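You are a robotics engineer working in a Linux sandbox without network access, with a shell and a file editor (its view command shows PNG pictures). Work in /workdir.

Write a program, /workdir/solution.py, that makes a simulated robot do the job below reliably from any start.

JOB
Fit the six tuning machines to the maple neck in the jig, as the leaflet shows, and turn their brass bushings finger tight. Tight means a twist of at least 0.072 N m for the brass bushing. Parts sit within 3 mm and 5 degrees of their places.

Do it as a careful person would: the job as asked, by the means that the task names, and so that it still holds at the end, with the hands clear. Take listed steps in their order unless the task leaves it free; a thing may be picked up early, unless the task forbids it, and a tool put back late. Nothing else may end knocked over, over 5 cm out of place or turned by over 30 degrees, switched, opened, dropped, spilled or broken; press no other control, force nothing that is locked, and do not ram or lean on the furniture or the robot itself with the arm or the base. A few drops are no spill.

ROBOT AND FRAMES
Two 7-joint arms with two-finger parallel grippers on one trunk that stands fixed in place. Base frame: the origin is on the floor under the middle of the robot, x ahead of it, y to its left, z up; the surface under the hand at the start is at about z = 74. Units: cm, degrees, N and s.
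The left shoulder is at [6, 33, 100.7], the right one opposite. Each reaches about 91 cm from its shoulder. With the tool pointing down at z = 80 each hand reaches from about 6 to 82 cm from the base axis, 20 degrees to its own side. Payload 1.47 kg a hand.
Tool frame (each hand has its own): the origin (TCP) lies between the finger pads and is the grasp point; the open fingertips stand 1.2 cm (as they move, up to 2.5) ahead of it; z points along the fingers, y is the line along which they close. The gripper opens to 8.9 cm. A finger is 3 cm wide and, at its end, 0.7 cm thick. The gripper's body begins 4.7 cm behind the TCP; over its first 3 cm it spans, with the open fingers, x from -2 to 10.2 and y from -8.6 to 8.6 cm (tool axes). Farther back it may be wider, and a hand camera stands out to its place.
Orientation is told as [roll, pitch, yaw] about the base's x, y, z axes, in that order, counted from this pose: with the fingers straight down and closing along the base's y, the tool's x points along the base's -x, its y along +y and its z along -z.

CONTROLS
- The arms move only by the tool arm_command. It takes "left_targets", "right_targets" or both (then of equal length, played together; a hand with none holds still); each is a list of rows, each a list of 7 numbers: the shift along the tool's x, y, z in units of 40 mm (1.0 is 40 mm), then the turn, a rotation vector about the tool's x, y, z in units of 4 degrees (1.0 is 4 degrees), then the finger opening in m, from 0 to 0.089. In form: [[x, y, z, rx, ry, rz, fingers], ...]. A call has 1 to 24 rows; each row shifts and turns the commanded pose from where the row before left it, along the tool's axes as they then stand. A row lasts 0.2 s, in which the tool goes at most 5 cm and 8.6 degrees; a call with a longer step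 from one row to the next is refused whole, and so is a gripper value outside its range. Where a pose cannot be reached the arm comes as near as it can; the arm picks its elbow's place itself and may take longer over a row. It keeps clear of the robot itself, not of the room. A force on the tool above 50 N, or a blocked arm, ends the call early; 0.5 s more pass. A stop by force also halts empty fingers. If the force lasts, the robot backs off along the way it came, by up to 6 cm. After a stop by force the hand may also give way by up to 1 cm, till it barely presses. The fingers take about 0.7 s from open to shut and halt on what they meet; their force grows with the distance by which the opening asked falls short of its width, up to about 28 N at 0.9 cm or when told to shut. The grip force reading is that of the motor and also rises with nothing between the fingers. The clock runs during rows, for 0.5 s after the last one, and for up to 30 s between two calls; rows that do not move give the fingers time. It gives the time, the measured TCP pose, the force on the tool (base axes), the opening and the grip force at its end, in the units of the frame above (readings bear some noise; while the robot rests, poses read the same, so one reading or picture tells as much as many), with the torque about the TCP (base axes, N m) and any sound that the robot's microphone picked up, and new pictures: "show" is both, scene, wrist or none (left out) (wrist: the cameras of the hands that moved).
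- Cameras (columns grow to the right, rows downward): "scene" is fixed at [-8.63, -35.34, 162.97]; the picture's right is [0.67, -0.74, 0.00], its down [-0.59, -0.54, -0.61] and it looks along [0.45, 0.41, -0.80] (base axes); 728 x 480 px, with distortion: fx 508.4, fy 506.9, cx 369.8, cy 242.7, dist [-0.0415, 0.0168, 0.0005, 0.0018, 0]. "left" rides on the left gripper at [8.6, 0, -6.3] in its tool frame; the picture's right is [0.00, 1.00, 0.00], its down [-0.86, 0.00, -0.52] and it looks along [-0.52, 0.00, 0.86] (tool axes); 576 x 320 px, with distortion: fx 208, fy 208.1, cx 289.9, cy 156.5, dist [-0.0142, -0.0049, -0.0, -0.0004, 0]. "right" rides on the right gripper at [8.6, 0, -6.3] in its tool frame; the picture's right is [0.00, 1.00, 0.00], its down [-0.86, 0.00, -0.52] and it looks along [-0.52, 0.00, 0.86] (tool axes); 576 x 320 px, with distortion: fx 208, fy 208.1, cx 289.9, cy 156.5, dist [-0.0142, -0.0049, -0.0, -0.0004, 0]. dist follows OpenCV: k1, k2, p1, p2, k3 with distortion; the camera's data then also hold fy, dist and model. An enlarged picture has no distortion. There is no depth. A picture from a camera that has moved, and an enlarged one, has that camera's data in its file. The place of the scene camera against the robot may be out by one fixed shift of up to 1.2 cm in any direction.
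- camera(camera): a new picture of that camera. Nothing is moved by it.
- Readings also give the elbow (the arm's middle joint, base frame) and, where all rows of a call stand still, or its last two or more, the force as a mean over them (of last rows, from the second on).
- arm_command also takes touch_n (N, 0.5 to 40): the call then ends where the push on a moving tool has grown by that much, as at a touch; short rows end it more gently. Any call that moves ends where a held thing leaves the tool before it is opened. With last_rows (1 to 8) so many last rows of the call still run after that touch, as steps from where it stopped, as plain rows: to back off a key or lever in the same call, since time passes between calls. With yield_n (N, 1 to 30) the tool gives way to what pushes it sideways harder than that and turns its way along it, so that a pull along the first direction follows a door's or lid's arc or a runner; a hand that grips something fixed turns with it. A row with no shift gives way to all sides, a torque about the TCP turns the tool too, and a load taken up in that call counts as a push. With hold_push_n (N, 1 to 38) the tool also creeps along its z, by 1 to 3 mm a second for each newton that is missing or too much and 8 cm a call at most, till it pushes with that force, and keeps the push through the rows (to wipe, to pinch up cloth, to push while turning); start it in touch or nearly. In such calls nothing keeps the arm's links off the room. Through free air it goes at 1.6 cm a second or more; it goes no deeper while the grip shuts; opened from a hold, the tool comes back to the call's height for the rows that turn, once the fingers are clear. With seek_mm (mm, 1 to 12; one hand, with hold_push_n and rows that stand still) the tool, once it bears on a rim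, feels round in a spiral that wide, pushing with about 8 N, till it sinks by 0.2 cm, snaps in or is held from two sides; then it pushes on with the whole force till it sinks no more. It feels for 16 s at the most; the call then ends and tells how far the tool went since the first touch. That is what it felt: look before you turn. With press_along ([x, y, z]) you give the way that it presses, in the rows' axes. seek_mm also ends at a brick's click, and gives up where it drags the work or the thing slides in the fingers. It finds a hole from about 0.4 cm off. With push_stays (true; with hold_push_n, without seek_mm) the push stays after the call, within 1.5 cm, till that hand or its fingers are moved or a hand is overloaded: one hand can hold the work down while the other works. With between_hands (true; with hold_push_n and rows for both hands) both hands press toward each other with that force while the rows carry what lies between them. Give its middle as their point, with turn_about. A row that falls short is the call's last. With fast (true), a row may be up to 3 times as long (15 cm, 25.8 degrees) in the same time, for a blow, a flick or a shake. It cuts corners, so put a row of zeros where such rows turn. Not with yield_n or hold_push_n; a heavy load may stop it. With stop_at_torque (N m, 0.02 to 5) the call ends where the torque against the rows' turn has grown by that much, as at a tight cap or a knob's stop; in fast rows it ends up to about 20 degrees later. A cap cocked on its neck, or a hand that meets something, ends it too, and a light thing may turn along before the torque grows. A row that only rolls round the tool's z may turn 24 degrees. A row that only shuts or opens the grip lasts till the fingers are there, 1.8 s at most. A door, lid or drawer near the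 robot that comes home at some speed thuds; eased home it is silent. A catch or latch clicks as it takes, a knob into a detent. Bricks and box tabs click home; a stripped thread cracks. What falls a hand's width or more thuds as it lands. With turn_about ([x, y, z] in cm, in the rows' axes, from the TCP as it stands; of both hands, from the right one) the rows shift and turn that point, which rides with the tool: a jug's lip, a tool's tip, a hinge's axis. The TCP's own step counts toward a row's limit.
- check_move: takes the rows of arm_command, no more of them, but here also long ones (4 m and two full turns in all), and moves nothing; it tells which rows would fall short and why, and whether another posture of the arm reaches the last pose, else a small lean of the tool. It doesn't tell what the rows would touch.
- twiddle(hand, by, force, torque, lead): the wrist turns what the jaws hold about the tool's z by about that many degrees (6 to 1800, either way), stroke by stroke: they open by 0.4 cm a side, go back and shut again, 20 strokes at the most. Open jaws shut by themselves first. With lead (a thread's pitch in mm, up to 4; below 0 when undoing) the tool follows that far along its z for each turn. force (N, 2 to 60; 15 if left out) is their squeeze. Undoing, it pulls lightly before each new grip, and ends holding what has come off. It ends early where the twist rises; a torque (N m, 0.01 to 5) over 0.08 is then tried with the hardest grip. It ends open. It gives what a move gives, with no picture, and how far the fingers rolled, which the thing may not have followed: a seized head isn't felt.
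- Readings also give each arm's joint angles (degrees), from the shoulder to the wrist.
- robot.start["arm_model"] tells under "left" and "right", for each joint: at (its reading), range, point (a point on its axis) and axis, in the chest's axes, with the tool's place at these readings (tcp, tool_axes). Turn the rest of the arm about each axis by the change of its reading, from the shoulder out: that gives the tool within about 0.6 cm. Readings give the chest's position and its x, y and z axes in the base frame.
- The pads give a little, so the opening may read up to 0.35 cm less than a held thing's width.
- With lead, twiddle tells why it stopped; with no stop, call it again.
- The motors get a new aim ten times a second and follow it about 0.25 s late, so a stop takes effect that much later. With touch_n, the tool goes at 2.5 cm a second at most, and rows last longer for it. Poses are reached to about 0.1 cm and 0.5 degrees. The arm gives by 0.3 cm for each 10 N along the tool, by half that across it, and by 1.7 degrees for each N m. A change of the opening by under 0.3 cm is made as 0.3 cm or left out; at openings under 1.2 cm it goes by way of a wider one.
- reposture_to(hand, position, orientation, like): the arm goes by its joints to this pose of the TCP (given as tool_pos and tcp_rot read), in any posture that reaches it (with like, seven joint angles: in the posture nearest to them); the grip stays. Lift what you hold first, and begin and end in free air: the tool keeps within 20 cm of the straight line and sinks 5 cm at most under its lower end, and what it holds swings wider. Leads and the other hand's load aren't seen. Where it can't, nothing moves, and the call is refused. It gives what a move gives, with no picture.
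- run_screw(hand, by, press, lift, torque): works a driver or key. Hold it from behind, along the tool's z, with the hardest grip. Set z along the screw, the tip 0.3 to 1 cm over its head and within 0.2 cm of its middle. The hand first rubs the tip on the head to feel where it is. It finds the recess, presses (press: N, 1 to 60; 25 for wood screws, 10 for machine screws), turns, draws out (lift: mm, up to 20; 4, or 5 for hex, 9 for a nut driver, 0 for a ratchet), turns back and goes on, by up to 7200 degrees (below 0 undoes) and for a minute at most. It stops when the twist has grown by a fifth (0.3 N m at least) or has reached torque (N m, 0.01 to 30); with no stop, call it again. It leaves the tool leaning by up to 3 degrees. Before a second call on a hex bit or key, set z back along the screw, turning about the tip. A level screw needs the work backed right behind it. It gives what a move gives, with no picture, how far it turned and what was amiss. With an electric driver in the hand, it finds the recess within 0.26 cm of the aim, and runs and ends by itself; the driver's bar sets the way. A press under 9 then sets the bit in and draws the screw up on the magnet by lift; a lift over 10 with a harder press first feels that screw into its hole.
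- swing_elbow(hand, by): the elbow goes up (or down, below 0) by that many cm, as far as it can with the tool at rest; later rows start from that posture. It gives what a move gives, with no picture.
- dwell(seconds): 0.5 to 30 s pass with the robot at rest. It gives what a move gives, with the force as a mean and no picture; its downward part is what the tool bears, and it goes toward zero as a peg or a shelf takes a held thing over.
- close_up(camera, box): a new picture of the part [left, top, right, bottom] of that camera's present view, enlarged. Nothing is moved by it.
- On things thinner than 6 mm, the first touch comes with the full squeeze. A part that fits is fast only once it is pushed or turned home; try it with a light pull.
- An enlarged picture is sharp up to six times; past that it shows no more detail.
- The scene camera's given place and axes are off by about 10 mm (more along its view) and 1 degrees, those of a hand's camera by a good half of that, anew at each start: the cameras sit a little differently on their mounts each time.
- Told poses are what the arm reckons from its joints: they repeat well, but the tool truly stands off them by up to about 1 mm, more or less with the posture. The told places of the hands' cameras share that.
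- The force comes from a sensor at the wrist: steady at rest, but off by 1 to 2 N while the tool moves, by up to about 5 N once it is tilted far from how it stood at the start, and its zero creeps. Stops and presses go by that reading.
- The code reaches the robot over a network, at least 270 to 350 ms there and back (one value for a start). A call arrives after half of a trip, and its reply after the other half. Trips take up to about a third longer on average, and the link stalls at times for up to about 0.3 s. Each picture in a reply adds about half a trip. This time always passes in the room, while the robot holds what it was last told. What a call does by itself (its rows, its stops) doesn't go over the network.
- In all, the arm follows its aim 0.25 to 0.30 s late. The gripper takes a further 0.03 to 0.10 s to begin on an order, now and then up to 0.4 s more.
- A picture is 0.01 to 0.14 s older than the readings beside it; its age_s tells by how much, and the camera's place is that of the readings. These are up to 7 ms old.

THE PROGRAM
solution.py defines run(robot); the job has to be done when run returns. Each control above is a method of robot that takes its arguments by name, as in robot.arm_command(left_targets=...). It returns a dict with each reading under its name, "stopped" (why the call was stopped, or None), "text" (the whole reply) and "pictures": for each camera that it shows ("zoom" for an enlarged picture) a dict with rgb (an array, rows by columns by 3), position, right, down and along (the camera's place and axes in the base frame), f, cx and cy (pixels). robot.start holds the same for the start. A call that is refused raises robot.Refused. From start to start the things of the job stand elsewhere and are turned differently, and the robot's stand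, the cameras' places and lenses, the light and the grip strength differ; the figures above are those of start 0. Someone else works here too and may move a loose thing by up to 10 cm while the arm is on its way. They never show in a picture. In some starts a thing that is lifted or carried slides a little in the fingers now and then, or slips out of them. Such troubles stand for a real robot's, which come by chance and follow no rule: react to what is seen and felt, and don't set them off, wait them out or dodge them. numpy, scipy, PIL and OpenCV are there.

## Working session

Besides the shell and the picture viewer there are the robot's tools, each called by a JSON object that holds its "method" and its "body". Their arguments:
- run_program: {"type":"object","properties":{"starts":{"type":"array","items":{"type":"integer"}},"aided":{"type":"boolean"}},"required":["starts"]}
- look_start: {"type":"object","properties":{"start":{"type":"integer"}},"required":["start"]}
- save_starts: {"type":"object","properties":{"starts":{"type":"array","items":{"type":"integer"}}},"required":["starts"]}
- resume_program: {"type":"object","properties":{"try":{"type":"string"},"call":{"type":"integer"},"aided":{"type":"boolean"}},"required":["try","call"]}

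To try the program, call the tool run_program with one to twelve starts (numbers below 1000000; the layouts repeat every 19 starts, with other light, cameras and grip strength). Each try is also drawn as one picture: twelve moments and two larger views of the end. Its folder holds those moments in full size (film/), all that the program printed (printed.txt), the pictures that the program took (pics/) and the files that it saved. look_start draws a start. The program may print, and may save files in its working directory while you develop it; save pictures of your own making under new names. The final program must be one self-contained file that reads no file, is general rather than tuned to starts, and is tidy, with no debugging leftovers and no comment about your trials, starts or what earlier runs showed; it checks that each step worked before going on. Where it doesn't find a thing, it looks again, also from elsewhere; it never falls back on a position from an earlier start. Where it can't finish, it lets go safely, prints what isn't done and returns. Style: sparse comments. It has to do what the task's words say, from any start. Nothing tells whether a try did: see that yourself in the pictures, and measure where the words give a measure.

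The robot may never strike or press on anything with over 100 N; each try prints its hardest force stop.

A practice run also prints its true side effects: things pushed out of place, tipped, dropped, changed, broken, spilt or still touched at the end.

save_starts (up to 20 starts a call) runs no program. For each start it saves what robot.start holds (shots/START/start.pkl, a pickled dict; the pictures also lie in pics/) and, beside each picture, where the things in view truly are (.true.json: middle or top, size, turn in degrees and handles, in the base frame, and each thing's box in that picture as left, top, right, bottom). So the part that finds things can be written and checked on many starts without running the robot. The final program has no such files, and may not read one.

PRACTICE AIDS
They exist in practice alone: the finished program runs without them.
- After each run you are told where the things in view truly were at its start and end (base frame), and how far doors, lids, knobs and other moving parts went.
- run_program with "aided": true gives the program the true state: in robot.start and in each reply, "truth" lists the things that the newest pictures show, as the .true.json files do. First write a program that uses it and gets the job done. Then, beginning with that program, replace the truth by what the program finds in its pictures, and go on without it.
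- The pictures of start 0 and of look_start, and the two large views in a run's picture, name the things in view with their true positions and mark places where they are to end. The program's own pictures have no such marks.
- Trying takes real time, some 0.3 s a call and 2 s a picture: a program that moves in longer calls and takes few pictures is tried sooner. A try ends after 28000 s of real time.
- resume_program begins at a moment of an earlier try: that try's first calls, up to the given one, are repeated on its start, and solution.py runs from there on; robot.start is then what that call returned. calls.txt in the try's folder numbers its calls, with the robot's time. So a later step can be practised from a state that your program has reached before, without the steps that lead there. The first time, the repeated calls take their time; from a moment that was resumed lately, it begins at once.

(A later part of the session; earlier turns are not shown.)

View /tmp/m.png

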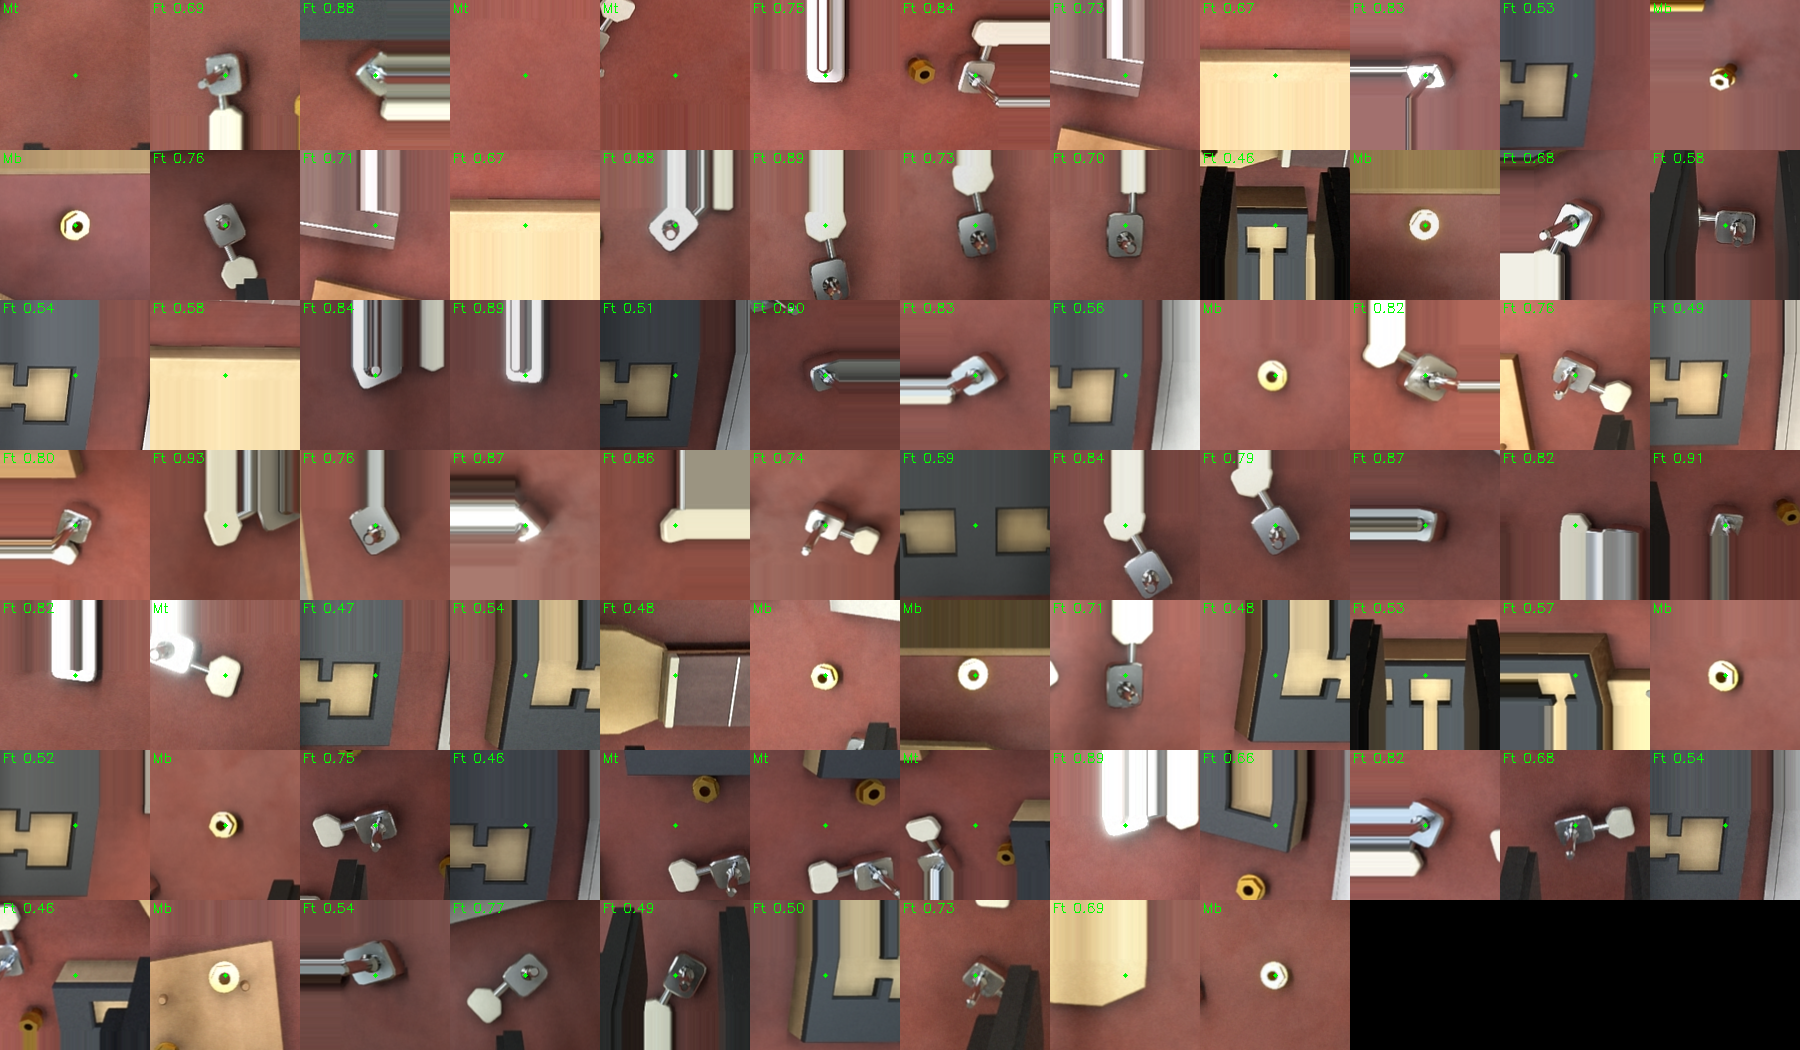

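```bash
cd /workdir && wc -l src/*.py dev/*.py && cat src/a_base.py src/b_shapes.py
```

```text
    95 src/a_base.py
    70 src/b_shapes.py
   268 src/c_view.py
    31 src/d_jig.py
   120 src/e_room.py
   200 src/f_arm.py
   154 src/g_parts.py
    62 src/j_job.py
    50 dev/c1.py
    26 dev/c2.py
    17 dev/data.py
    16 dev/e1.py
    43 dev/e2.py
    68 dev/e3.py
    25 dev/e4.py
    35 dev/e5.py
    20 dev/e6.py
    12 dev/e7.py
    10 dev/e8.py
    27 dev/layouts.py
    86 dev/lib.py
    14 dev/m1.py
    59 dev/m2.py
    11 dev/m3.py
    70 dev/m4.py
    27 dev/m5.py
    23 dev/m6.py
    28 dev/mock.py
    15 dev/mont.py
  1000 dev/sol.py
     8 dev/spy.py
    14 dev/t1.py
    19 dev/t2.py
    12 dev/t3.py
    30 dev/t4.py
    36 dev/vis.py
  2801 total
"""Fit six tuning machines to a guitar neck in its jig and turn their bushings finger tight.

Lengths are in cm and angles in degrees. Poses are 4 x 4 matrices in the base frame.
"""
import itertools

import cv2
import numpy as np
from numpy.linalg import inv, norm
from scipy import ndimage
from scipy.spatial import ConvexHull
from scipy.spatial.transform import Rotation

TABLE = 74.0
UP = np.array([0.0, 0.0, 1.0])
FINGERS_DOWN = np.diag([-1.0, 1.0, -1.0, 1.0])


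class Trouble(Exception):
    """A step did not work out."""


# ---------------------------------------------------------------- poses

def shift(x, y=0.0, z=0.0):
    T = np.eye(4)
    T[:3, 3] = x if np.ndim(x) else (x, y, z)
    return T


def turn(x, y=0.0, z=0.0):
    T = np.eye(4)
    T[:3, :3] = cv2.Rodrigues(np.radians(np.array(x if np.ndim(x) else (x, y, z), float)))[0]
    return T


def yawed(angle):
    return turn(0, 0, angle)


def nudge(six):
    return shift(six[:3]) @ turn(six[3:6])


def carry(T, points):
    return np.asarray(points, float) @ T[:3, :3].T + T[:3, 3]


def spot(T):
    return T[:3, 3].copy()


def attitude(T):
    return shift(-T[:3, 3]) @ T


def rotvec(T):
    return Rotation.from_matrix(T[:3, :3]).as_rotvec(degrees=True)


def unit(v):
    return v / np.maximum(norm(v, axis=-1, keepdims=True), 1e-9)


def bearing(v):
    return float(np.degrees(np.arctan2(v[1], v[0])))


def heading(angle):
    return np.array([np.cos(np.radians(angle)), np.sin(np.radians(angle)), 0.0])


def wrap(angle, period=360.0):
    return (angle + period / 2) % period - period / 2


def tilt(T):
    return float(np.degrees(np.arccos(np.clip(T[2, 2], -1, 1))))


def swing(a, b):
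    """The shortest turn that takes direction a to direction b."""
    axis = np.cross(a, b)
    return turn(unit(axis) * np.degrees(np.arctan2(norm(axis), np.dot(a, b))))


def grid(*axes):
    return np.array(list(itertools.product(*axes)), float)


def tool_pose(point, yaw, pitch=0.0):
    """A positive pitch raises the camera's side of the hand."""
    return shift(point) @ yawed(yaw) @ turn(0, pitch, 0) @ FINGERS_DOWN


# ---------------------------------------------------------------- shapes of the things

def at_height(outline, z):
    return np.c_[outline, np.full(len(outline), z)]


def ring(radius, z, n=20):
    angles = np.arange(n) * 2 * np.pi / n
    return at_height(radius * np.c_[np.cos(angles), np.sin(angles)], z)


def prism(outline, low, high):
    return np.vstack([at_height(outline[:, :2], low), at_height(outline[:, :2], high)])


def mirrored(half):
    half = np.array(half, float)
    return np.vstack([half, half[::-1] * (-1, 1)])


def rectangle(x0, x1, y0, y1):
    return np.array([[x0, y0], [x1, y0], [x1, y1], [x0, y1]], float)


# Jig: origin on the table under the middle of the pockets, x toward the leaflet, y toward the heel.
FLOOR, PLATE_TOP, BED = 2.4, 2.88, 3.6
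PLATE = rectangle(-7.5, 7.5, -7.0, 6.8)
POSTS = [(side * 2.1, y) for side in (1, -1) for y in (3.8, 0.0, -3.8)]
POCKET = np.array([[-1.04, -1.045], [1.44, -1.045], [1.44, -0.848], [2.107, -0.848], [2.107, -1.697],
                   [4.245, -1.697], [4.245, 0.893], [2.107, 0.893], [2.107, 0.044], [1.44, 0.044],
                   [1.44, 1.045], [-1.04, 1.045]])
POCKETS = [POCKET * np.sign(x) + (x, y) for x, y in POSTS]
SEATS = [shift(x, y, FLOOR) @ yawed(-90 * np.sign(x)) for x, y in POSTS]
JIG = [prism(PLATE, 0, PLATE_TOP), prism(rectangle(-4.6, 4.6, 6, 51), 0, 1.2),
       prism(rectangle(-4.3, 4.3, 43, 50), 0, BED), prism(rectangle(-3.8, 3.8, 46.1, 47.3), 0, 7.7)]

# Leaflet: origin under the middle of its lower edge, x toward its back.
SHEET = np.array([[0, -21, 0], [0, 21, 0], [13.4, 21, 26.5], [13.4, -21, 26.5]], float)
LEAFLET = [np.vstack([SHEET, at_height(rectangle(13.4, 19.3, -21, 21), 0), SHEET + (0.6, 0, 0)])]

# Tuning machine: origin under the post, y toward the key.
POST_TOP = 3.8
CASE = mirrored([[0.665, -0.91], [0.9, -0.675], [0.9, 1.055], [0.665, 1.29]])
KEY_OUTLINE = mirrored([[0.52, 2.29], [1.095, 2.87], [1.02, 3.72], [0.78, 3.97]]) + (0.39, 0)
KEY = np.vstack([prism(KEY_OUTLINE, 0.48, 0.74),
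                 prism((KEY_OUTLINE - (0.39, 3.2)) * 0.88 + (0.39, 3.2), 0.33, 0.89)])
CHROME = [prism(CASE * 1.08, 0, 1.2),
          prism(ring(0.3, 0, 10), 1.2, POST_TOP),
          ring(0.22, 0, 8)[:, [0, 2, 1]].repeat(2, 0) + np.tile([[0.39, 1.3, 0.6], [0.39, 2.3, 0.6]], (8, 1))]

# Bushing: origin in the end of the shank, z toward the hexagon, x toward one of its corners.
BUSHING_TOP, FLANGE_TOP = 1.5, 1.0
HEXAGON = ring(0.697, BUSHING_TOP, 6)
BRASS = [prism(ring(0.43, 0), 0, 0.84), prism(ring(0.777, 0, 28), 0.84, FLANGE_TOP),
         prism(HEXAGON, FLANGE_TOP, BUSHING_TOP)]

# Neck: origin under the middle of the holes, y toward the heel.
HEAD_TOP, BOARD_TOP, NECK_END, BALANCE = 1.4, 2.5, 49.8, 23.3
HEAD = mirrored([[1.4, -6.89], [3.6, -5.79], [3.3, 5.79], [2.27, 8.11]])
BOARD = mirrored([[2.15, 8.4], [2.7, NECK_END]])
HOLE = ring(0.537, HEAD_TOP, 10)
NECK = [prism(HEAD, 0, HEAD_TOP), prism(BOARD * (1.02, 1), 0, BOARD_TOP + 0.2)]


# The hand behind its fingers, as (low corner, high corner) in the tool frame.
HAND = np.array([[(-2.2, -5.3, -8), (2.2, 5.3, -4.7)], [(-4, -5.3, -16), (4, 5.3, -7.2)],
                 [(-6, -2.2, -12), (-2, 2.2, -7.4)], [(7.6, -2.4, -9.6), (10.8, 2.4, -5.6)],
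                 [(8, -2.4, -9.6), (12.2, 2.4, -6.8)], [(3, -1.5, -13), (9, 1.5, -8)],
                 [(-4.6, -4.6, -30), (4.6, 4.6, -14)]], float)
```

```bash
cd /workdir && cat src/c_view.py src/d_jig.py
```

```text
# ---------------------------------------------------------------- pictures

def fingertip(opening):
    """How far the fingertips stand ahead of the TCP."""
    return float(np.interp(opening, [0, 0.6, 2, 3.5, 5, 7, 8.9], [2.42, 2.46, 2.5, 2.42, 2.25, 1.85, 1.2]))


def finger_boxes(opening):
    """(low corner, high corner) of the parts of both fingers, in the tool frame."""
    half, tip = opening / 2, fingertip(opening)
    one = [((-1.5, half, tip - 6), (1.5, half + 0.7, tip)),
           ((-1.5, half, tip - 6), (1.5, half + 1.45, tip - 2.4)),
           ((-1.9, half + 0.3, tip - 9), (1.9, half + 4.1, tip - 5.0))]
    other = [((a[0], -b[1], a[2]), (b[0], -a[1], b[2])) for a, b in one]
    return np.array(one + other)


def camera_pose(picture):
    u, _, vt = np.linalg.svd(np.stack([picture["right"], picture["down"], picture["along"]], 1))
    T = shift(picture["position"])
    T[:3, :3] = u @ vt
    return T


class View:
    """A picture from a hand camera, with the place it was taken from."""

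    def __init__(self, picture, eye, opening):
        self.picture, self.eye, self.opening = picture, eye, opening
        self.rgb = picture["rgb"].astype(np.float32)
        self.told = camera_pose(picture)
        self.tool = self.told @ inv(eye.mount)

    @property
    def camera(self):
        return self.told @ nudge(self.eye.error)

    def pixels(self, local):
        p = self.picture
        depth = np.maximum(local[..., 2], 0.5)
        x, y = local[..., 0] / depth, local[..., 1] / depth
        if "dist" in p:
            k1, k2, p1, p2, k3 = p["dist"]
            r2 = np.minimum(x * x + y * y, 3.5)
            gain = 1 + r2 * (k1 + r2 * (k2 + r2 * k3))
            x, y = (x * gain + 2 * p1 * x * y + p2 * (r2 + 2 * x * x),
                    y * gain + 2 * p2 * x * y + p1 * (r2 + 2 * y * y))
        return np.stack([p["cx"] + p["f"] * x, p["cy"] + p.get("fy", p["f"]) * y], -1)

    def project(self, points):
        return self.pixels(carry(inv(self.camera), points))

    def ray(self, pixel):
        p, local = self.picture, np.array([0.0, 0.0, 1.0])
        for _ in range(6):
            local[:2] += (pixel - self.pixels(local)) / p["f"]
        return self.camera[:3, :3] @ unit(local)

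    def scale(self, point):
        """Pixels for each cm at that point."""
        return self.picture["f"] / max(carry(inv(self.camera), point)[2], 1.0)

    def shows(self, points, margin=0.1):
        """Which of the points lie in the picture and not behind a finger."""
        uv = self.project(points)
        rows, columns = self.rgb.shape[:2]
        seen = (uv[..., 0] > 2) & (uv[..., 0] < columns - 3) & (uv[..., 1] > 2) & (uv[..., 1] < rows - 3)
        start = carry(inv(self.tool), spot(self.camera))
        way = carry(inv(self.tool), points) - start + 1e-9
        for low, high in finger_boxes(self.opening):
            a, b = (low - margin - start) / way, (high + margin - start) / way
            enter, leave = np.minimum(a, b).max(-1), np.maximum(a, b).min(-1)
            seen &= ~((enter < leave) & (enter < 1))
        return seen

    def sample(self, points, image=None):
        uv = self.project(points).astype(np.float32)
        return cv2.remap(self.rgb if image is None else image, uv[..., 0], uv[..., 1], cv2.INTER_LINEAR,
                         borderMode=cv2.BORDER_REPLICATE)


class Eye:
    """A hand camera: its told mount in the tool frame, and how far the true one is from that."""

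    def __init__(self, picture, tool):
        self.lens = {key: value for key, value in picture.items() if key != "rgb"}
        self.rows, self.columns = picture["rgb"].shape[:2]
        self.mount = inv(tool) @ camera_pose(picture)
        self.error = np.zeros(6)
        self.table = None

    def box(self, tool, point, width):
        """The part of the picture that spans that width around a point."""
        x, y, depth = carry(inv(tool @ self.mount @ nudge(self.error)), point)
        size = np.array([self.columns, self.rows])
        half = size / 2 * np.clip(width * self.lens["f"] / depth / self.columns, 1 / 6, 1)
        middle = np.array([self.lens["cx"], self.lens["cy"]]) + self.lens["f"] * np.array([x, y]) / depth
        middle = np.clip(middle, half, size - half)
        return [int(round(v)) for v in (*(middle - half), *(middle + half))]


class Chart:
    """A grid of cells on the xy plane of a pose; rows run along its x."""

    def __init__(self, T, xs, ys, cell):
        self.T, self.cell, self.corner = T, cell, np.array([xs[0], ys[0]], float)
        x, y = np.meshgrid(np.arange(xs[0], xs[1], cell), np.arange(ys[0], ys[1], cell), indexing="ij")
        self.local = np.stack([x, y, 0 * x], -1)
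        self.points = carry(T, self.local)
        self.shape = x.shape

    def point(self, row, column):
        return carry(self.T, np.r_[self.corner + self.cell * np.array([row, column]), 0])

    def fill(self, outline, value=1.0, image=None):
        image = np.zeros(self.shape, np.float32) if image is None else image
        corners = ((np.asarray(outline)[:, :2] - self.corner) / self.cell)[:, ::-1]
        return cv2.fillPoly(image, [np.round(corners * 16).astype(np.int32)], value, shift=4)


def blur(image, sigma):
    return cv2.GaussianBlur(image, (0, 0), sigma)


def chroma(rgb):
    """log(green / red) and log(green / blue); a colour cast only offsets them."""
    logs = np.log(rgb + 8.0)
    return np.stack([logs[..., 1] - logs[..., 0], logs[..., 1] - logs[..., 2]], -1)


def best_match(view, chart, image, draw, angles, radius):
    """Where a drawn pattern best correlates with a view laid on the chart: (score, pose)."""
    laid = view.sample(chart.points, image)
    seen = view.shows(chart.points, 0.5).astype(np.float32)
    if seen.sum() < 100:
        return 0.0, None
    laid = (laid - laid[seen > 0].mean()) * seen
    stamp = Chart(np.eye(4), (-radius, radius + 1e-6), (-radius, radius + 1e-6), chart.cell)

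    def correlate(a, b):
        return cv2.filter2D(a, -1, b, borderType=cv2.BORDER_CONSTANT)

    best = (0.0, None)
    for angle in angles:
        pattern, area = draw(stamp, yawed(angle))
        pattern = blur(pattern, 1.0) * area
        count = np.maximum(correlate(seen, area), 1)
        s, t = correlate(laid, area), correlate(seen, pattern)
        spread = (np.maximum(correlate(laid ** 2, area) - s * s / count, 0.003 * count)
                  * np.maximum(correlate(seen, pattern ** 2) - t * t / count, 0.003 * count))
        score = (correlate(laid, pattern) - s * t / count) / np.sqrt(spread) * np.sqrt(count / area.sum())
        row, column = np.unravel_index(score.argmax(), score.shape)
        if score[row, column] > best[0]:
            best = (float(score[row, column]), shift(chart.point(row, column)) @ attitude(chart.T) @ yawed(angle))
    return best


# ---------------------------------------------------------------- fitting outlines to edges

ANY_EDGE, LIGHT_INSIDE, DARK_INSIDE, RED_INSIDE, RED_OUTSIDE, YELLOW_INSIDE = range(6)


def marks_on(loop, kind, spacing, inset=0.0):
    """Rows of (point, tangent, inward direction, kind of edge) along a closed loop."""
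    loop = np.asarray(loop, float)
    ahead = np.roll(loop, -1, 0)
    axis = unit(np.cross(loop - loop.mean(0), ahead - loop.mean(0)).sum(0))
    rows, run = [], 0.0
    for a, b in zip(loop, ahead):
        length = norm(b - a) - 2 * inset
        count = int((run + length) / spacing) - int(run / spacing) if length > 0 else 0
        run += max(length, 0)
        along = unit(b - a)
        for k in range(count):
            rows.append(np.r_[a + along * (inset + length * (k + 0.5) / count), along, np.cross(axis, along), kind])
    return np.array(rows).reshape(-1, 10)


def flatten(points, eye):
    """Points as seen from the eye, on a plane square to the line of sight."""
    look = unit(points.mean(0) - eye) if points.ndim > 1 else unit(points - eye)
    local = (points - eye) @ swing(UP, look)[:3, :3]
    return (local[:, :2] / local[:, 2:]).astype(np.float32)


def silhouette(solid, eye):
    return solid[cv2.convexHull(flatten(solid, eye) * 1000, returnPoints=False)[:, 0]]


def covered(points, solid, eye, margin=0.03):
    """Which points appear inside the outline of a convex solid, or within the margin of it."""
    flat = flatten(np.vstack([solid, points]), eye) * norm(solid.mean(0) - eye)
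    hull = cv2.convexHull(flat[:len(solid)])
    return np.array([cv2.pointPolygonTest(hull, (float(u), float(v)), True) > -margin
                     for u, v in flat[len(solid):]], bool)


def find_edges(view, T, marks, reach):
    """For each mark in view: its point, the nearby edge's pixel, the normal there and whether there is one."""
    points = carry(T, marks[:, :3])
    seen = view.shows(points)
    marks, points = marks[seen], points[seen]
    if len(marks) == 0:
        return np.zeros((0, 3)), np.zeros((0, 2)), np.zeros((0, 2)), np.zeros(0, bool)
    uv = view.project(points)
    tangent = unit(view.project(points + 0.01 * marks[:, 3:6] @ T[:3, :3].T) - uv)
    inward = view.project(points + 0.01 * marks[:, 6:9] @ T[:3, :3].T) - uv
    normal = np.c_[-tangent[:, 1], tangent[:, 0]]
    normal *= np.where((normal * inward).sum(1) < 0, -1, 1)[:, None]
    span = max(reach * view.scale(points.mean(0)), 2.0)
    steps = np.arange(-np.ceil(span) - 2, np.ceil(span) + 2.1, 0.5)
    lines = uv[:, None] + normal[:, None] * steps[None, :, None]
    profile = 0
    for side in (-1, 0, 1):
        q = (lines + side * tangent[:, None]).astype(np.float32)
        profile = profile + cv2.remap(view.rgb, q[..., 0], q[..., 1], cv2.INTER_CUBIC,
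                                      borderMode=cv2.BORDER_REPLICATE) / 3
    slope = 2 * ndimage.gaussian_filter1d(profile, 1.6, axis=1, order=1)
    level = profile.mean(1, keepdims=True) + 8
    yellow = (slope[..., 1] / level[..., 1] - slope[..., 2] / level[..., 2]) * level[..., 1]
    strengths = np.stack([norm(slope, axis=2) / 1.5, slope.mean(2), -slope.mean(2), slope[..., 0], -slope[..., 0], yellow])
    strength = strengths[marks[:, 9].astype(int), np.arange(len(marks))]
    peak = (strength >= np.roll(strength, 1, 1)) & (strength >= np.roll(strength, -1, 1)) & (abs(steps) <= span)
    worth = np.where(peak, np.sqrt(np.maximum(strength, 0)) * np.exp(-0.5 * (steps / span) ** 2), 0)
    at = np.clip(worth.argmax(1), 1, len(steps) - 2)
    before, top, after = (strength[np.arange(len(marks)), at + k] for k in (-1, 0, 1))
    offset = steps[at] + 0.5 * np.clip(0.5 * (before - after) / np.minimum(before - 2 * top + after, -1e-6), -1, 1)
    found = (worth.max(1) > 0) & (top > 1.2 + 0.012 * profile.mean((1, 2)))
    return marks[:, :3], uv + normal * offset[:, None], normal, found


def fit(views, marks_of, T, slack, reaches, about=(0, 0, 0), eye=None):
    """Move a thing's pose until its marks lie on edges in all views: (pose, share of marks that do).

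    slack says how far it may shift along and turn about the base axes; with eye, the camera's mount is fitted too.
    """
    middle = carry(T, about)
    slack = np.r_[slack, [0.6] * 6 if eye else []]
    values = np.r_[np.zeros(6), eye.error if eye else []]

    def moved(x):
        return shift(middle) @ nudge(x) @ shift(-middle) @ T

    def misses(x, found):
        pose = moved(x)
        if eye:
            eye.error = x[6:]
        return np.concatenate([((view.project(carry(pose, points)) - edge) * normal).sum(1)[ok]
                               for view, (points, edge, normal, ok) in zip(views, found)])

    share = 0.0
    for reach in reaches:
        pose = moved(values)
        found = [find_edges(view, pose, marks_of(carry(inv(pose), spot(view.camera))), reach) for view in views]
        scale = np.mean([view.scale(middle) for view in views])
        for _ in range(4):
            miss = misses(values, found)
            if len(miss) < 12:
                return T, 0.0
            weight = 1 / (1 + (miss / max(0.5, reach * scale / 3)) ** 2)
            slopes = np.stack([(misses(values + 1e-3 * step, found) - miss) / 1e-3 for step in np.eye(len(values))], 1)
            weighted = slopes.T * weight / max(1.0, reach * scale / 3) ** 2
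            values = values - np.linalg.solve(weighted @ slopes + np.diag(1 / slack ** 2),
                                              weighted @ miss + values / slack ** 2)
        share = (abs(misses(values, found)) < max(1.0, 0.02 * scale)).sum() / sum(len(f[3]) for f in found)
    return moved(values), float(share)


# ---------------------------------------------------------------- the jig

POCKET_MARKS = np.vstack([marks_on(at_height(p, FLOOR), RED_INSIDE, 0.35, 0.3) for p in POCKETS])
PLATE_MARKS = marks_on(at_height(PLATE, PLATE_TOP), RED_OUTSIDE, 0.4, 0.5)


def jig_marks(eye):
    """A pocket's floor ends at the foot of a wall that faces the camera, else at the top of the wall."""
    marks = POCKET_MARKS.copy()
    facing = (unit(eye - marks[:, :3]) * marks[:, 6:9]).sum(1)
    marks[facing < 0, 2] = PLATE_TOP
    rim = PLATE_MARKS[((eye - PLATE_MARKS[:, :3]) * PLATE_MARKS[:, 6:9]).sum(1) > 0]
    return np.vstack([marks[(facing > 0) | (facing < -0.15)], rim])


def draw_jig(stamp, T):
    def outline(points):
        return carry(T, at_height(points, 0))

    pattern = 1 - stamp.fill(outline(PLATE))
    for pocket in POCKETS:
        stamp.fill(outline(pocket), 1.0, pattern)
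    return pattern, stamp.fill(outline(PLATE * 1.12))


def find_jig(view, around, radius):
    chart = Chart(shift(around[0], around[1], TABLE + 2.7), (-radius, radius), (-radius, radius), 0.2)
    score, T = best_match(view, chart, np.log(view.rgb[..., 0] + 15), draw_jig, np.arange(-16, 17, 4), 11.4)
    return score, None if T is None else shift(0, 0, -2.7) @ T
```

```bash
cd /workdir && cat src/e_room.py src/f_arm.py
```

```text
# ---------------------------------------------------------------- the room

class Solid:
    """A convex obstacle, with the distance to keep from it."""

    def __init__(self, points, margin=0.0):
        hull = ConvexHull(points)
        self.corners, self.margin = points[hull.vertices], margin
        planes = np.unique(hull.equations.round(4), axis=0)
        self.normals, self.offsets = planes[:, :3], planes[:, 3]

    def distance(self, points):
        return (points @ self.normals.T + self.offsets).max(-1)

    def hides(self, points, eye, margin=0.0):
        """Which points lie in the solid or behind it."""
        rate = (points - eye) @ self.normals.T + 1e-9
        crossing = (margin - eye @ self.normals.T - self.offsets) / rate
        enter = np.where(rate < 0, crossing, 0).max(-1)
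        return enter < np.where(rate > 0, crossing, 1).min(-1).clip(max=1)


def solids_of(shape, T, margin=0.0):
    return [Solid(carry(T, points), margin) for points in shape]


def clearance(poses, boxes, solids):
    """For each tool pose, how far at least the boxes that ride on it stay from the solids."""
    poses = np.asarray(poses)
    axes, places = poses[:, :3, :3], poses[:, :3, 3]
    middle, half = boxes.mean(1), (boxes[:, 1] - boxes[:, 0]) / 2
    least = np.full(len(poses), 9.0)
    for solid in solids:
        local = (solid.corners - places[:, None]) @ axes
        by_box = np.maximum(boxes[:, 0] - local.max(1)[:, None], local.min(1)[:, None] - boxes[:, 1]).max(-1)
        normals = solid.normals @ axes
        offsets = places @ solid.normals.T + solid.offsets
        by_solid = (normals @ middle.T - abs(normals) @ half.T + offsets[..., None]).max(1)
        least = np.minimum(least, np.maximum(by_box, by_solid).min(1) - solid.margin)
    return least


def table_colour(view, jig):
    """The chroma of the table, which is the reddest thing around the jig."""
    points = carry(jig, at_height(grid(np.arange(-20, 8, 0.5), np.arange(-30, 25, 0.5)), 0))
    colours = chroma(view.sample(points[None], blur(view.rgb, 1)))[0][view.shows(points, 0.8)]
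    return np.median(colours[colours[:, 0] < np.percentile(colours[:, 0], 15) + 0.15], 0)


def tint(view, smooth=0.8):
    """The picture's chroma, counted from the table's."""
    return chroma(blur(view.rgb, smooth)) - view.eye.table


def like_table(tints):
    return (tints[..., 0] < 0.3) & (abs(tints[..., 1]) < 0.2)


def find_table(views, jig):
    """The table's edges in the jig's frame: (near, far, right, left)."""
    chart = Chart(jig, (-45, 50), (-90, 110), 0.5)
    bare = sum(view.shows(chart.points, 1.0) & like_table(view.sample(chart.points, tint(view))) for view in views)
    labels, _ = ndimage.label(ndimage.binary_opening(bare > 0, iterations=3))
    sizes = np.bincount(labels.ravel())
    sizes[0] = 0
    cells = chart.local[(sizes > 0.1 * sizes.max())[labels]]
    return tuple(np.percentile(cells[:, :2], [0.3, 99.7], axis=0).T.ravel())


SHEET_MARKS = marks_on(SHEET, LIGHT_INSIDE, 1.2, 1.0)
SHEET_MARKS = SHEET_MARKS[SHEET_MARKS[:, 2] < 14]


def find_leaflet(views, jig):
    """The pose behind the jig at which the sheet's border is lightest against what lies outside it."""
    places = grid(np.arange(5, 22, 0.7), np.arange(-25, 45, 0.8), [0])
    plate = Solid(carry(jig, JIG[0]))
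    best = (0.0, None)
    for angle in np.arange(-15, 16, 2.5):
        score = 0
        for view in views:
            light = np.log(blur(view.rgb[..., 2], 0.7) + 20).astype(np.float32)
            inner, outer = (carry(jig, places[:, None] + carry(yawed(angle), SHEET_MARKS[::2, :3]
                                                               + side * SHEET_MARKS[::2, 6:9])) for side in (0.5, -0.7))
            seen = view.shows(inner, 0.8) & ~plate.hides(outer, spot(view.camera))
            score = score + (np.clip(view.sample(inner, light) - view.sample(outer, light), -0.3, 0.6) * seen).sum(1)
        if score.max() > best[0]:
            best = (score.max(), jig @ shift(places[score.argmax()]) @ yawed(angle))
    return best


class Room:
    """What is known of the table and the things on it."""

    def __init__(self):
        self.jig = self.leaflet = self.neck = self.edges = None
        self.parts, self.clutter = [], []

    def furniture(self):
        """The jig, and the leaflet and the wall with room to spare."""
        if self.jig is None:
            return []
        solids = solids_of(JIG, self.jig)
        if self.leaflet is not None:
            solids += solids_of(LEAFLET, self.leaflet, 1.0)
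        if self.edges is not None:
            far = self.edges[1]
            solids += solids_of([prism(rectangle(far, far + 50, -200, 200), -50, 150)], self.jig)
        return solids

    def solids(self, but=None):
        things = [thing for thing in self.parts + [self.neck] if thing is not None and thing is not but]
        return self.furniture() + self.clutter + [solid for thing in things for solid in thing.solids]

    def on_table(self, points, margin=0.0):
        near, far, right, left = self.edges
        x, y, _ = np.moveaxis(carry(inv(self.jig), points), -1, 0)
        return (x > near + margin) & (x < far - margin) & (y > right + margin) & (y < left - margin)


# ---------------------------------------------------------------- the arms

FLANGE = (0, 0, -24.7)


def tool_angles(T):
    """Yaw, pitch and roll of a tool pose."""
    return Rotation.from_matrix((T @ FINGERS_DOWN)[:3, :3]).as_euler("ZYX", degrees=True)


def halfway(A, B):
    step = inv(A) @ B
    return A @ shift(spot(step) / 2) @ turn(rotvec(step) / 2)


def raised(T, z):
    return shift(0, 0, z - T[2, 3]) @ T


class Arm:
    """One arm with its gripper and camera."""

    def __init__(self, robot, name, room):
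        self.robot, self.name, self.room = robot, name, room
        self.reading = robot.start
        self.aim = self.pose
        self.opening = min(self.read("grip_width"), 8.9)
        self.shoulder = np.add(robot.start["chest position"], robot.start["arm_model"][name]["point"][0])
        self.side = np.sign(self.shoulder[1])
        self.eye = Eye(robot.start["pictures"][name], self.pose)
        self.load = np.zeros((0, 2, 3))
        self.held = None

    def read(self, key):
        return self.reading[f"{self.name}_{key}"]

    @property
    def pose(self):
        T = shift(self.read("tool_pos"))
        T[:3, :3] = Rotation.from_euler("xyz", self.read("tcp_rot"), degrees=True).as_matrix()
        return T @ FINGERS_DOWN

    def boxes(self, opening=None):
        return np.vstack([finger_boxes(self.read("grip_width") if opening is None else opening), HAND, self.load])

    def wrist(self, T):
        """How far the last joint is from the middle of its range, where the camera faces away from the shoulder."""
        forearm = heading(bearing(carry(T, FLANGE) - self.shoulder)) - 0.6 * UP
        angle = bearing(forearm @ T[:3, :3])
        joint = self.side * self.read("joint angles")[6]
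        return angle if abs(angle) < 155 else joint + wrap(angle - joint)

    def slack(self, T):
        """How many cm of reach are left at this pose."""
        flange = carry(T, FLANGE) - self.shoulder
        along = flange @ T[:3, 2]
        across = np.sqrt(max(flange @ flange - along ** 2, 0))
        return min(64.6 - np.hypot(across - 7.6, along), norm(flange[:2]) - 15)

    def reaches(self, T, spare=0.3):
        return self.slack(T) > spare and abs(self.wrist(T)) < 150

    def course(self, A, B, step=4.0):
        """Poses from A to B, turning the way that the wrist can."""
        a, b = tool_angles(A), tool_angles(B)
        sweep = wrap(bearing(spot(B) - self.shoulder) - bearing(spot(A) - self.shoulder))
        guess = a[0] + self.wrist(B) - self.wrist(A) + sweep
        b[0] = guess + wrap(b[0] - guess)
        count = int(max(norm(spot(B) - spot(A)) / step, norm(b - a) / min(8.0, 4 * step))) + 1
        poses = []
        for share in np.arange(1, count + 1) / count:
            yaw, pitch, roll = a + share * (b - a)
            poses.append(tool_pose(spot(A) + share * (spot(B) - spot(A)), yaw, pitch) @ turn(-roll, 0, 0))
        return poses

    def note(self, reply, aim=None):
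        """Rows go on from the commanded pose, which lies between the last aim and the measured pose."""
        self.reading = reply
        near = aim is not None and not reply["stopped"] and norm(spot(aim) - spot(self.pose)) < 0.4
        self.aim = halfway(self.pose, aim) if near else self.pose
        return reply["stopped"]

    def follow(self, poses, **options):
        """Pass through the poses; returns why the arm stopped early, if it did."""
        for first in range(0, len(poses), 24):
            chunk = poses[first:first + 24]
            steps = [inv(a) @ b for a, b in zip([self.aim] + chunk, chunk)]
            rows = [[*map(float, np.r_[spot(step), rotvec(step)] / 4), self.opening / 100] for step in steps]
            stopped = self.note(self.robot.arm_command(**{f"{self.name}_targets": rows}, **options), chunk[-1])
            if stopped or norm(spot(self.pose) - spot(chunk[-1])) > 0.7 or norm(rotvec(inv(self.pose) @ chunk[-1])) > 4:
                return stopped or "it fell short"
        return None

    def glide(self, *stops, step=4.0, **options):
        poses, last = [], self.aim
        for stop in stops:
            poses += self.course(last, stop, step)
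            last = stop
        return self.follow(poses, **options)

    def move(self, *stops, step=4.0):
        stopped = self.glide(*stops, step=step)
        if stopped:
            raise Trouble(f"the {self.name} arm did not get where it was sent ({stopped})")

    def settle(self, T, within=0.04):
        for _ in range(3):
            if norm(spot(self.pose) - spot(T)) < within:
                break
            self.move(T)

    def fingers(self, opening):
        self.opening = opening
        self.follow([self.aim])
        return self.read("grip_width")

    def routes(self, T):
        """Level ways to T over the things: straight, or by a place in the open where the hand turns."""
        A = self.aim
        front = self.room.jig[0, 3] - 13
        hubs = [None] + [(x, y) for x in (front, 32) for y in (A[1, 3], T[1, 3], (A[1, 3] + T[1, 3]) / 2)]
        low, high = sorted((A[2, 3], T[2, 3]))
        yield [A, T]
        for heights in ([high, low, high + 2, high + 5], TABLE + np.array([11, 14, 18, 23]), [TABLE + 32]):
            for hub, z in itertools.product(hubs, heights):
                turning = [shift(*hub, z) @ attitude(end) for end in (A, T)] if hub else []
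                if all(abs(self.wrist(P) - self.wrist(end)) < 90 and self.reaches(P) for P, end in zip(turning, (A, T))):
                    yield [raised(A, z), *turning, raised(T, z)]

    def way_to(self, T):
        solids, boxes = self.room.solids(self.held), self.boxes(max(self.opening, self.read("grip_width")))
        above = [shift(0, 0, 12) @ end for end in (self.aim, T)]
        enough = min(1.0, clearance(above, boxes, solids).min() - 0.1)
        for stops in self.routes(T):
            poses = [P for a, b in zip(stops, stops[1:]) for P in [a] + self.course(a, b, 2.0)]
            if (min(map(self.slack, poses)) > min(0, self.slack(self.aim) - 0.1)
                    and clearance(poses, boxes, solids).min() > enough):
                return [P for P in stops if not np.allclose(P, self.aim) and not np.allclose(P, T)] + [T]
        return None

    def straighten(self, limit=45):
        """Rows let the elbow wander toward the ends of the joints; bring it back upright, in the open."""
        if abs(self.read("joint angles")[2]) < limit:
            return
        place = np.array([34, 22 * self.side, TABLE + 28])
        wrist = np.clip(self.wrist(self.aim), -110, 110)
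        azimuth = bearing(place - self.shoulder)
        T = tool_pose(place, azimuth + 180 + wrist)
        if self.glide(*(self.way_to(T) or [raised(self.aim, T[2, 3])])) and self.pose[2, 3] < TABLE + 20:
            self.move(raised(self.aim, TABLE + 20))
        like = [-self.side * azimuth, -30, 0, 140, 0, 70, self.side * wrist]
        self.note(self.robot.reposture_to(hand=self.name, position=place.tolist(), like=list(map(float, like)),
                                          orientation=tool_angles(T)[::-1].tolist()), T)

    def travel(self, T, step=4.0):
        self.straighten()
        stops = self.way_to(T)
        if stops is None:
            raise Trouble(f"no free way for the {self.name} arm")
        self.move(*stops, step=step)

    def park(self):
        T = tool_pose((27, 45 * self.side, TABLE + 31), 90 * self.side)
        if norm(spot(self.pose) - spot(T)) > 1:
            self.travel(T)

    def snap(self, point=None, width=None):
        """A picture, enlarged to span that width around the point."""
        if point is None:
            picture = self.robot.camera(camera=self.name)["pictures"][self.name]
        else:
            picture = self.robot.close_up(camera=self.name, box=self.eye.box(self.pose, point, width))["pictures"]["zoom"]
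        return View(picture, self.eye, self.read("grip_width"))

    def viewpoints(self, point, distance, yaw, pitch):
        """Free poses that give a clear sight of the point, those nearest to the wish first."""
        camera = self.eye.mount @ nudge(self.eye.error)
        wishes = sorted(grid(np.arange(-165, 181, 15), (0, 12, -12, 24, -24, 36), (0, 4, 9, 16)),
                        key=lambda w: abs(w[0]) / 2 + abs(w[1]) + 3 * w[2])
        poses = [tool_pose(point, yaw + dyaw, pitch + dpitch) @ shift(-carry(camera, (0, 0, distance + farther)))
                 for dyaw, dpitch, farther in wishes if -25 <= pitch + dpitch <= 50]
        poses = [T for T in poses if self.reaches(T, 1.0) and carry(T, (0, 0, 2.5))[2] > TABLE + 3]
        solids = self.room.solids(self.held)
        screens = [solid for solid in self.room.furniture() if solid.distance(point) > 0.05]
        for first in range(0, len(poses), 40):
            batch = poses[first:first + 40]
            for T, room in zip(batch, clearance(batch, self.boxes(), solids)):
                if room > 1.2 and not any(solid.hides(point, spot(T @ camera)) for solid in screens):
                    yield T

    def look(self, point, distance, yaw, pitch, width):
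        self.straighten()
        for T in itertools.islice(self.viewpoints(point, distance, yaw, pitch), 8):
            stops = self.way_to(T)
            if stops:
                self.move(*stops)
                return self.snap(point, width)
        raise Trouble(f"the {self.name} hand has no view of the place")
```

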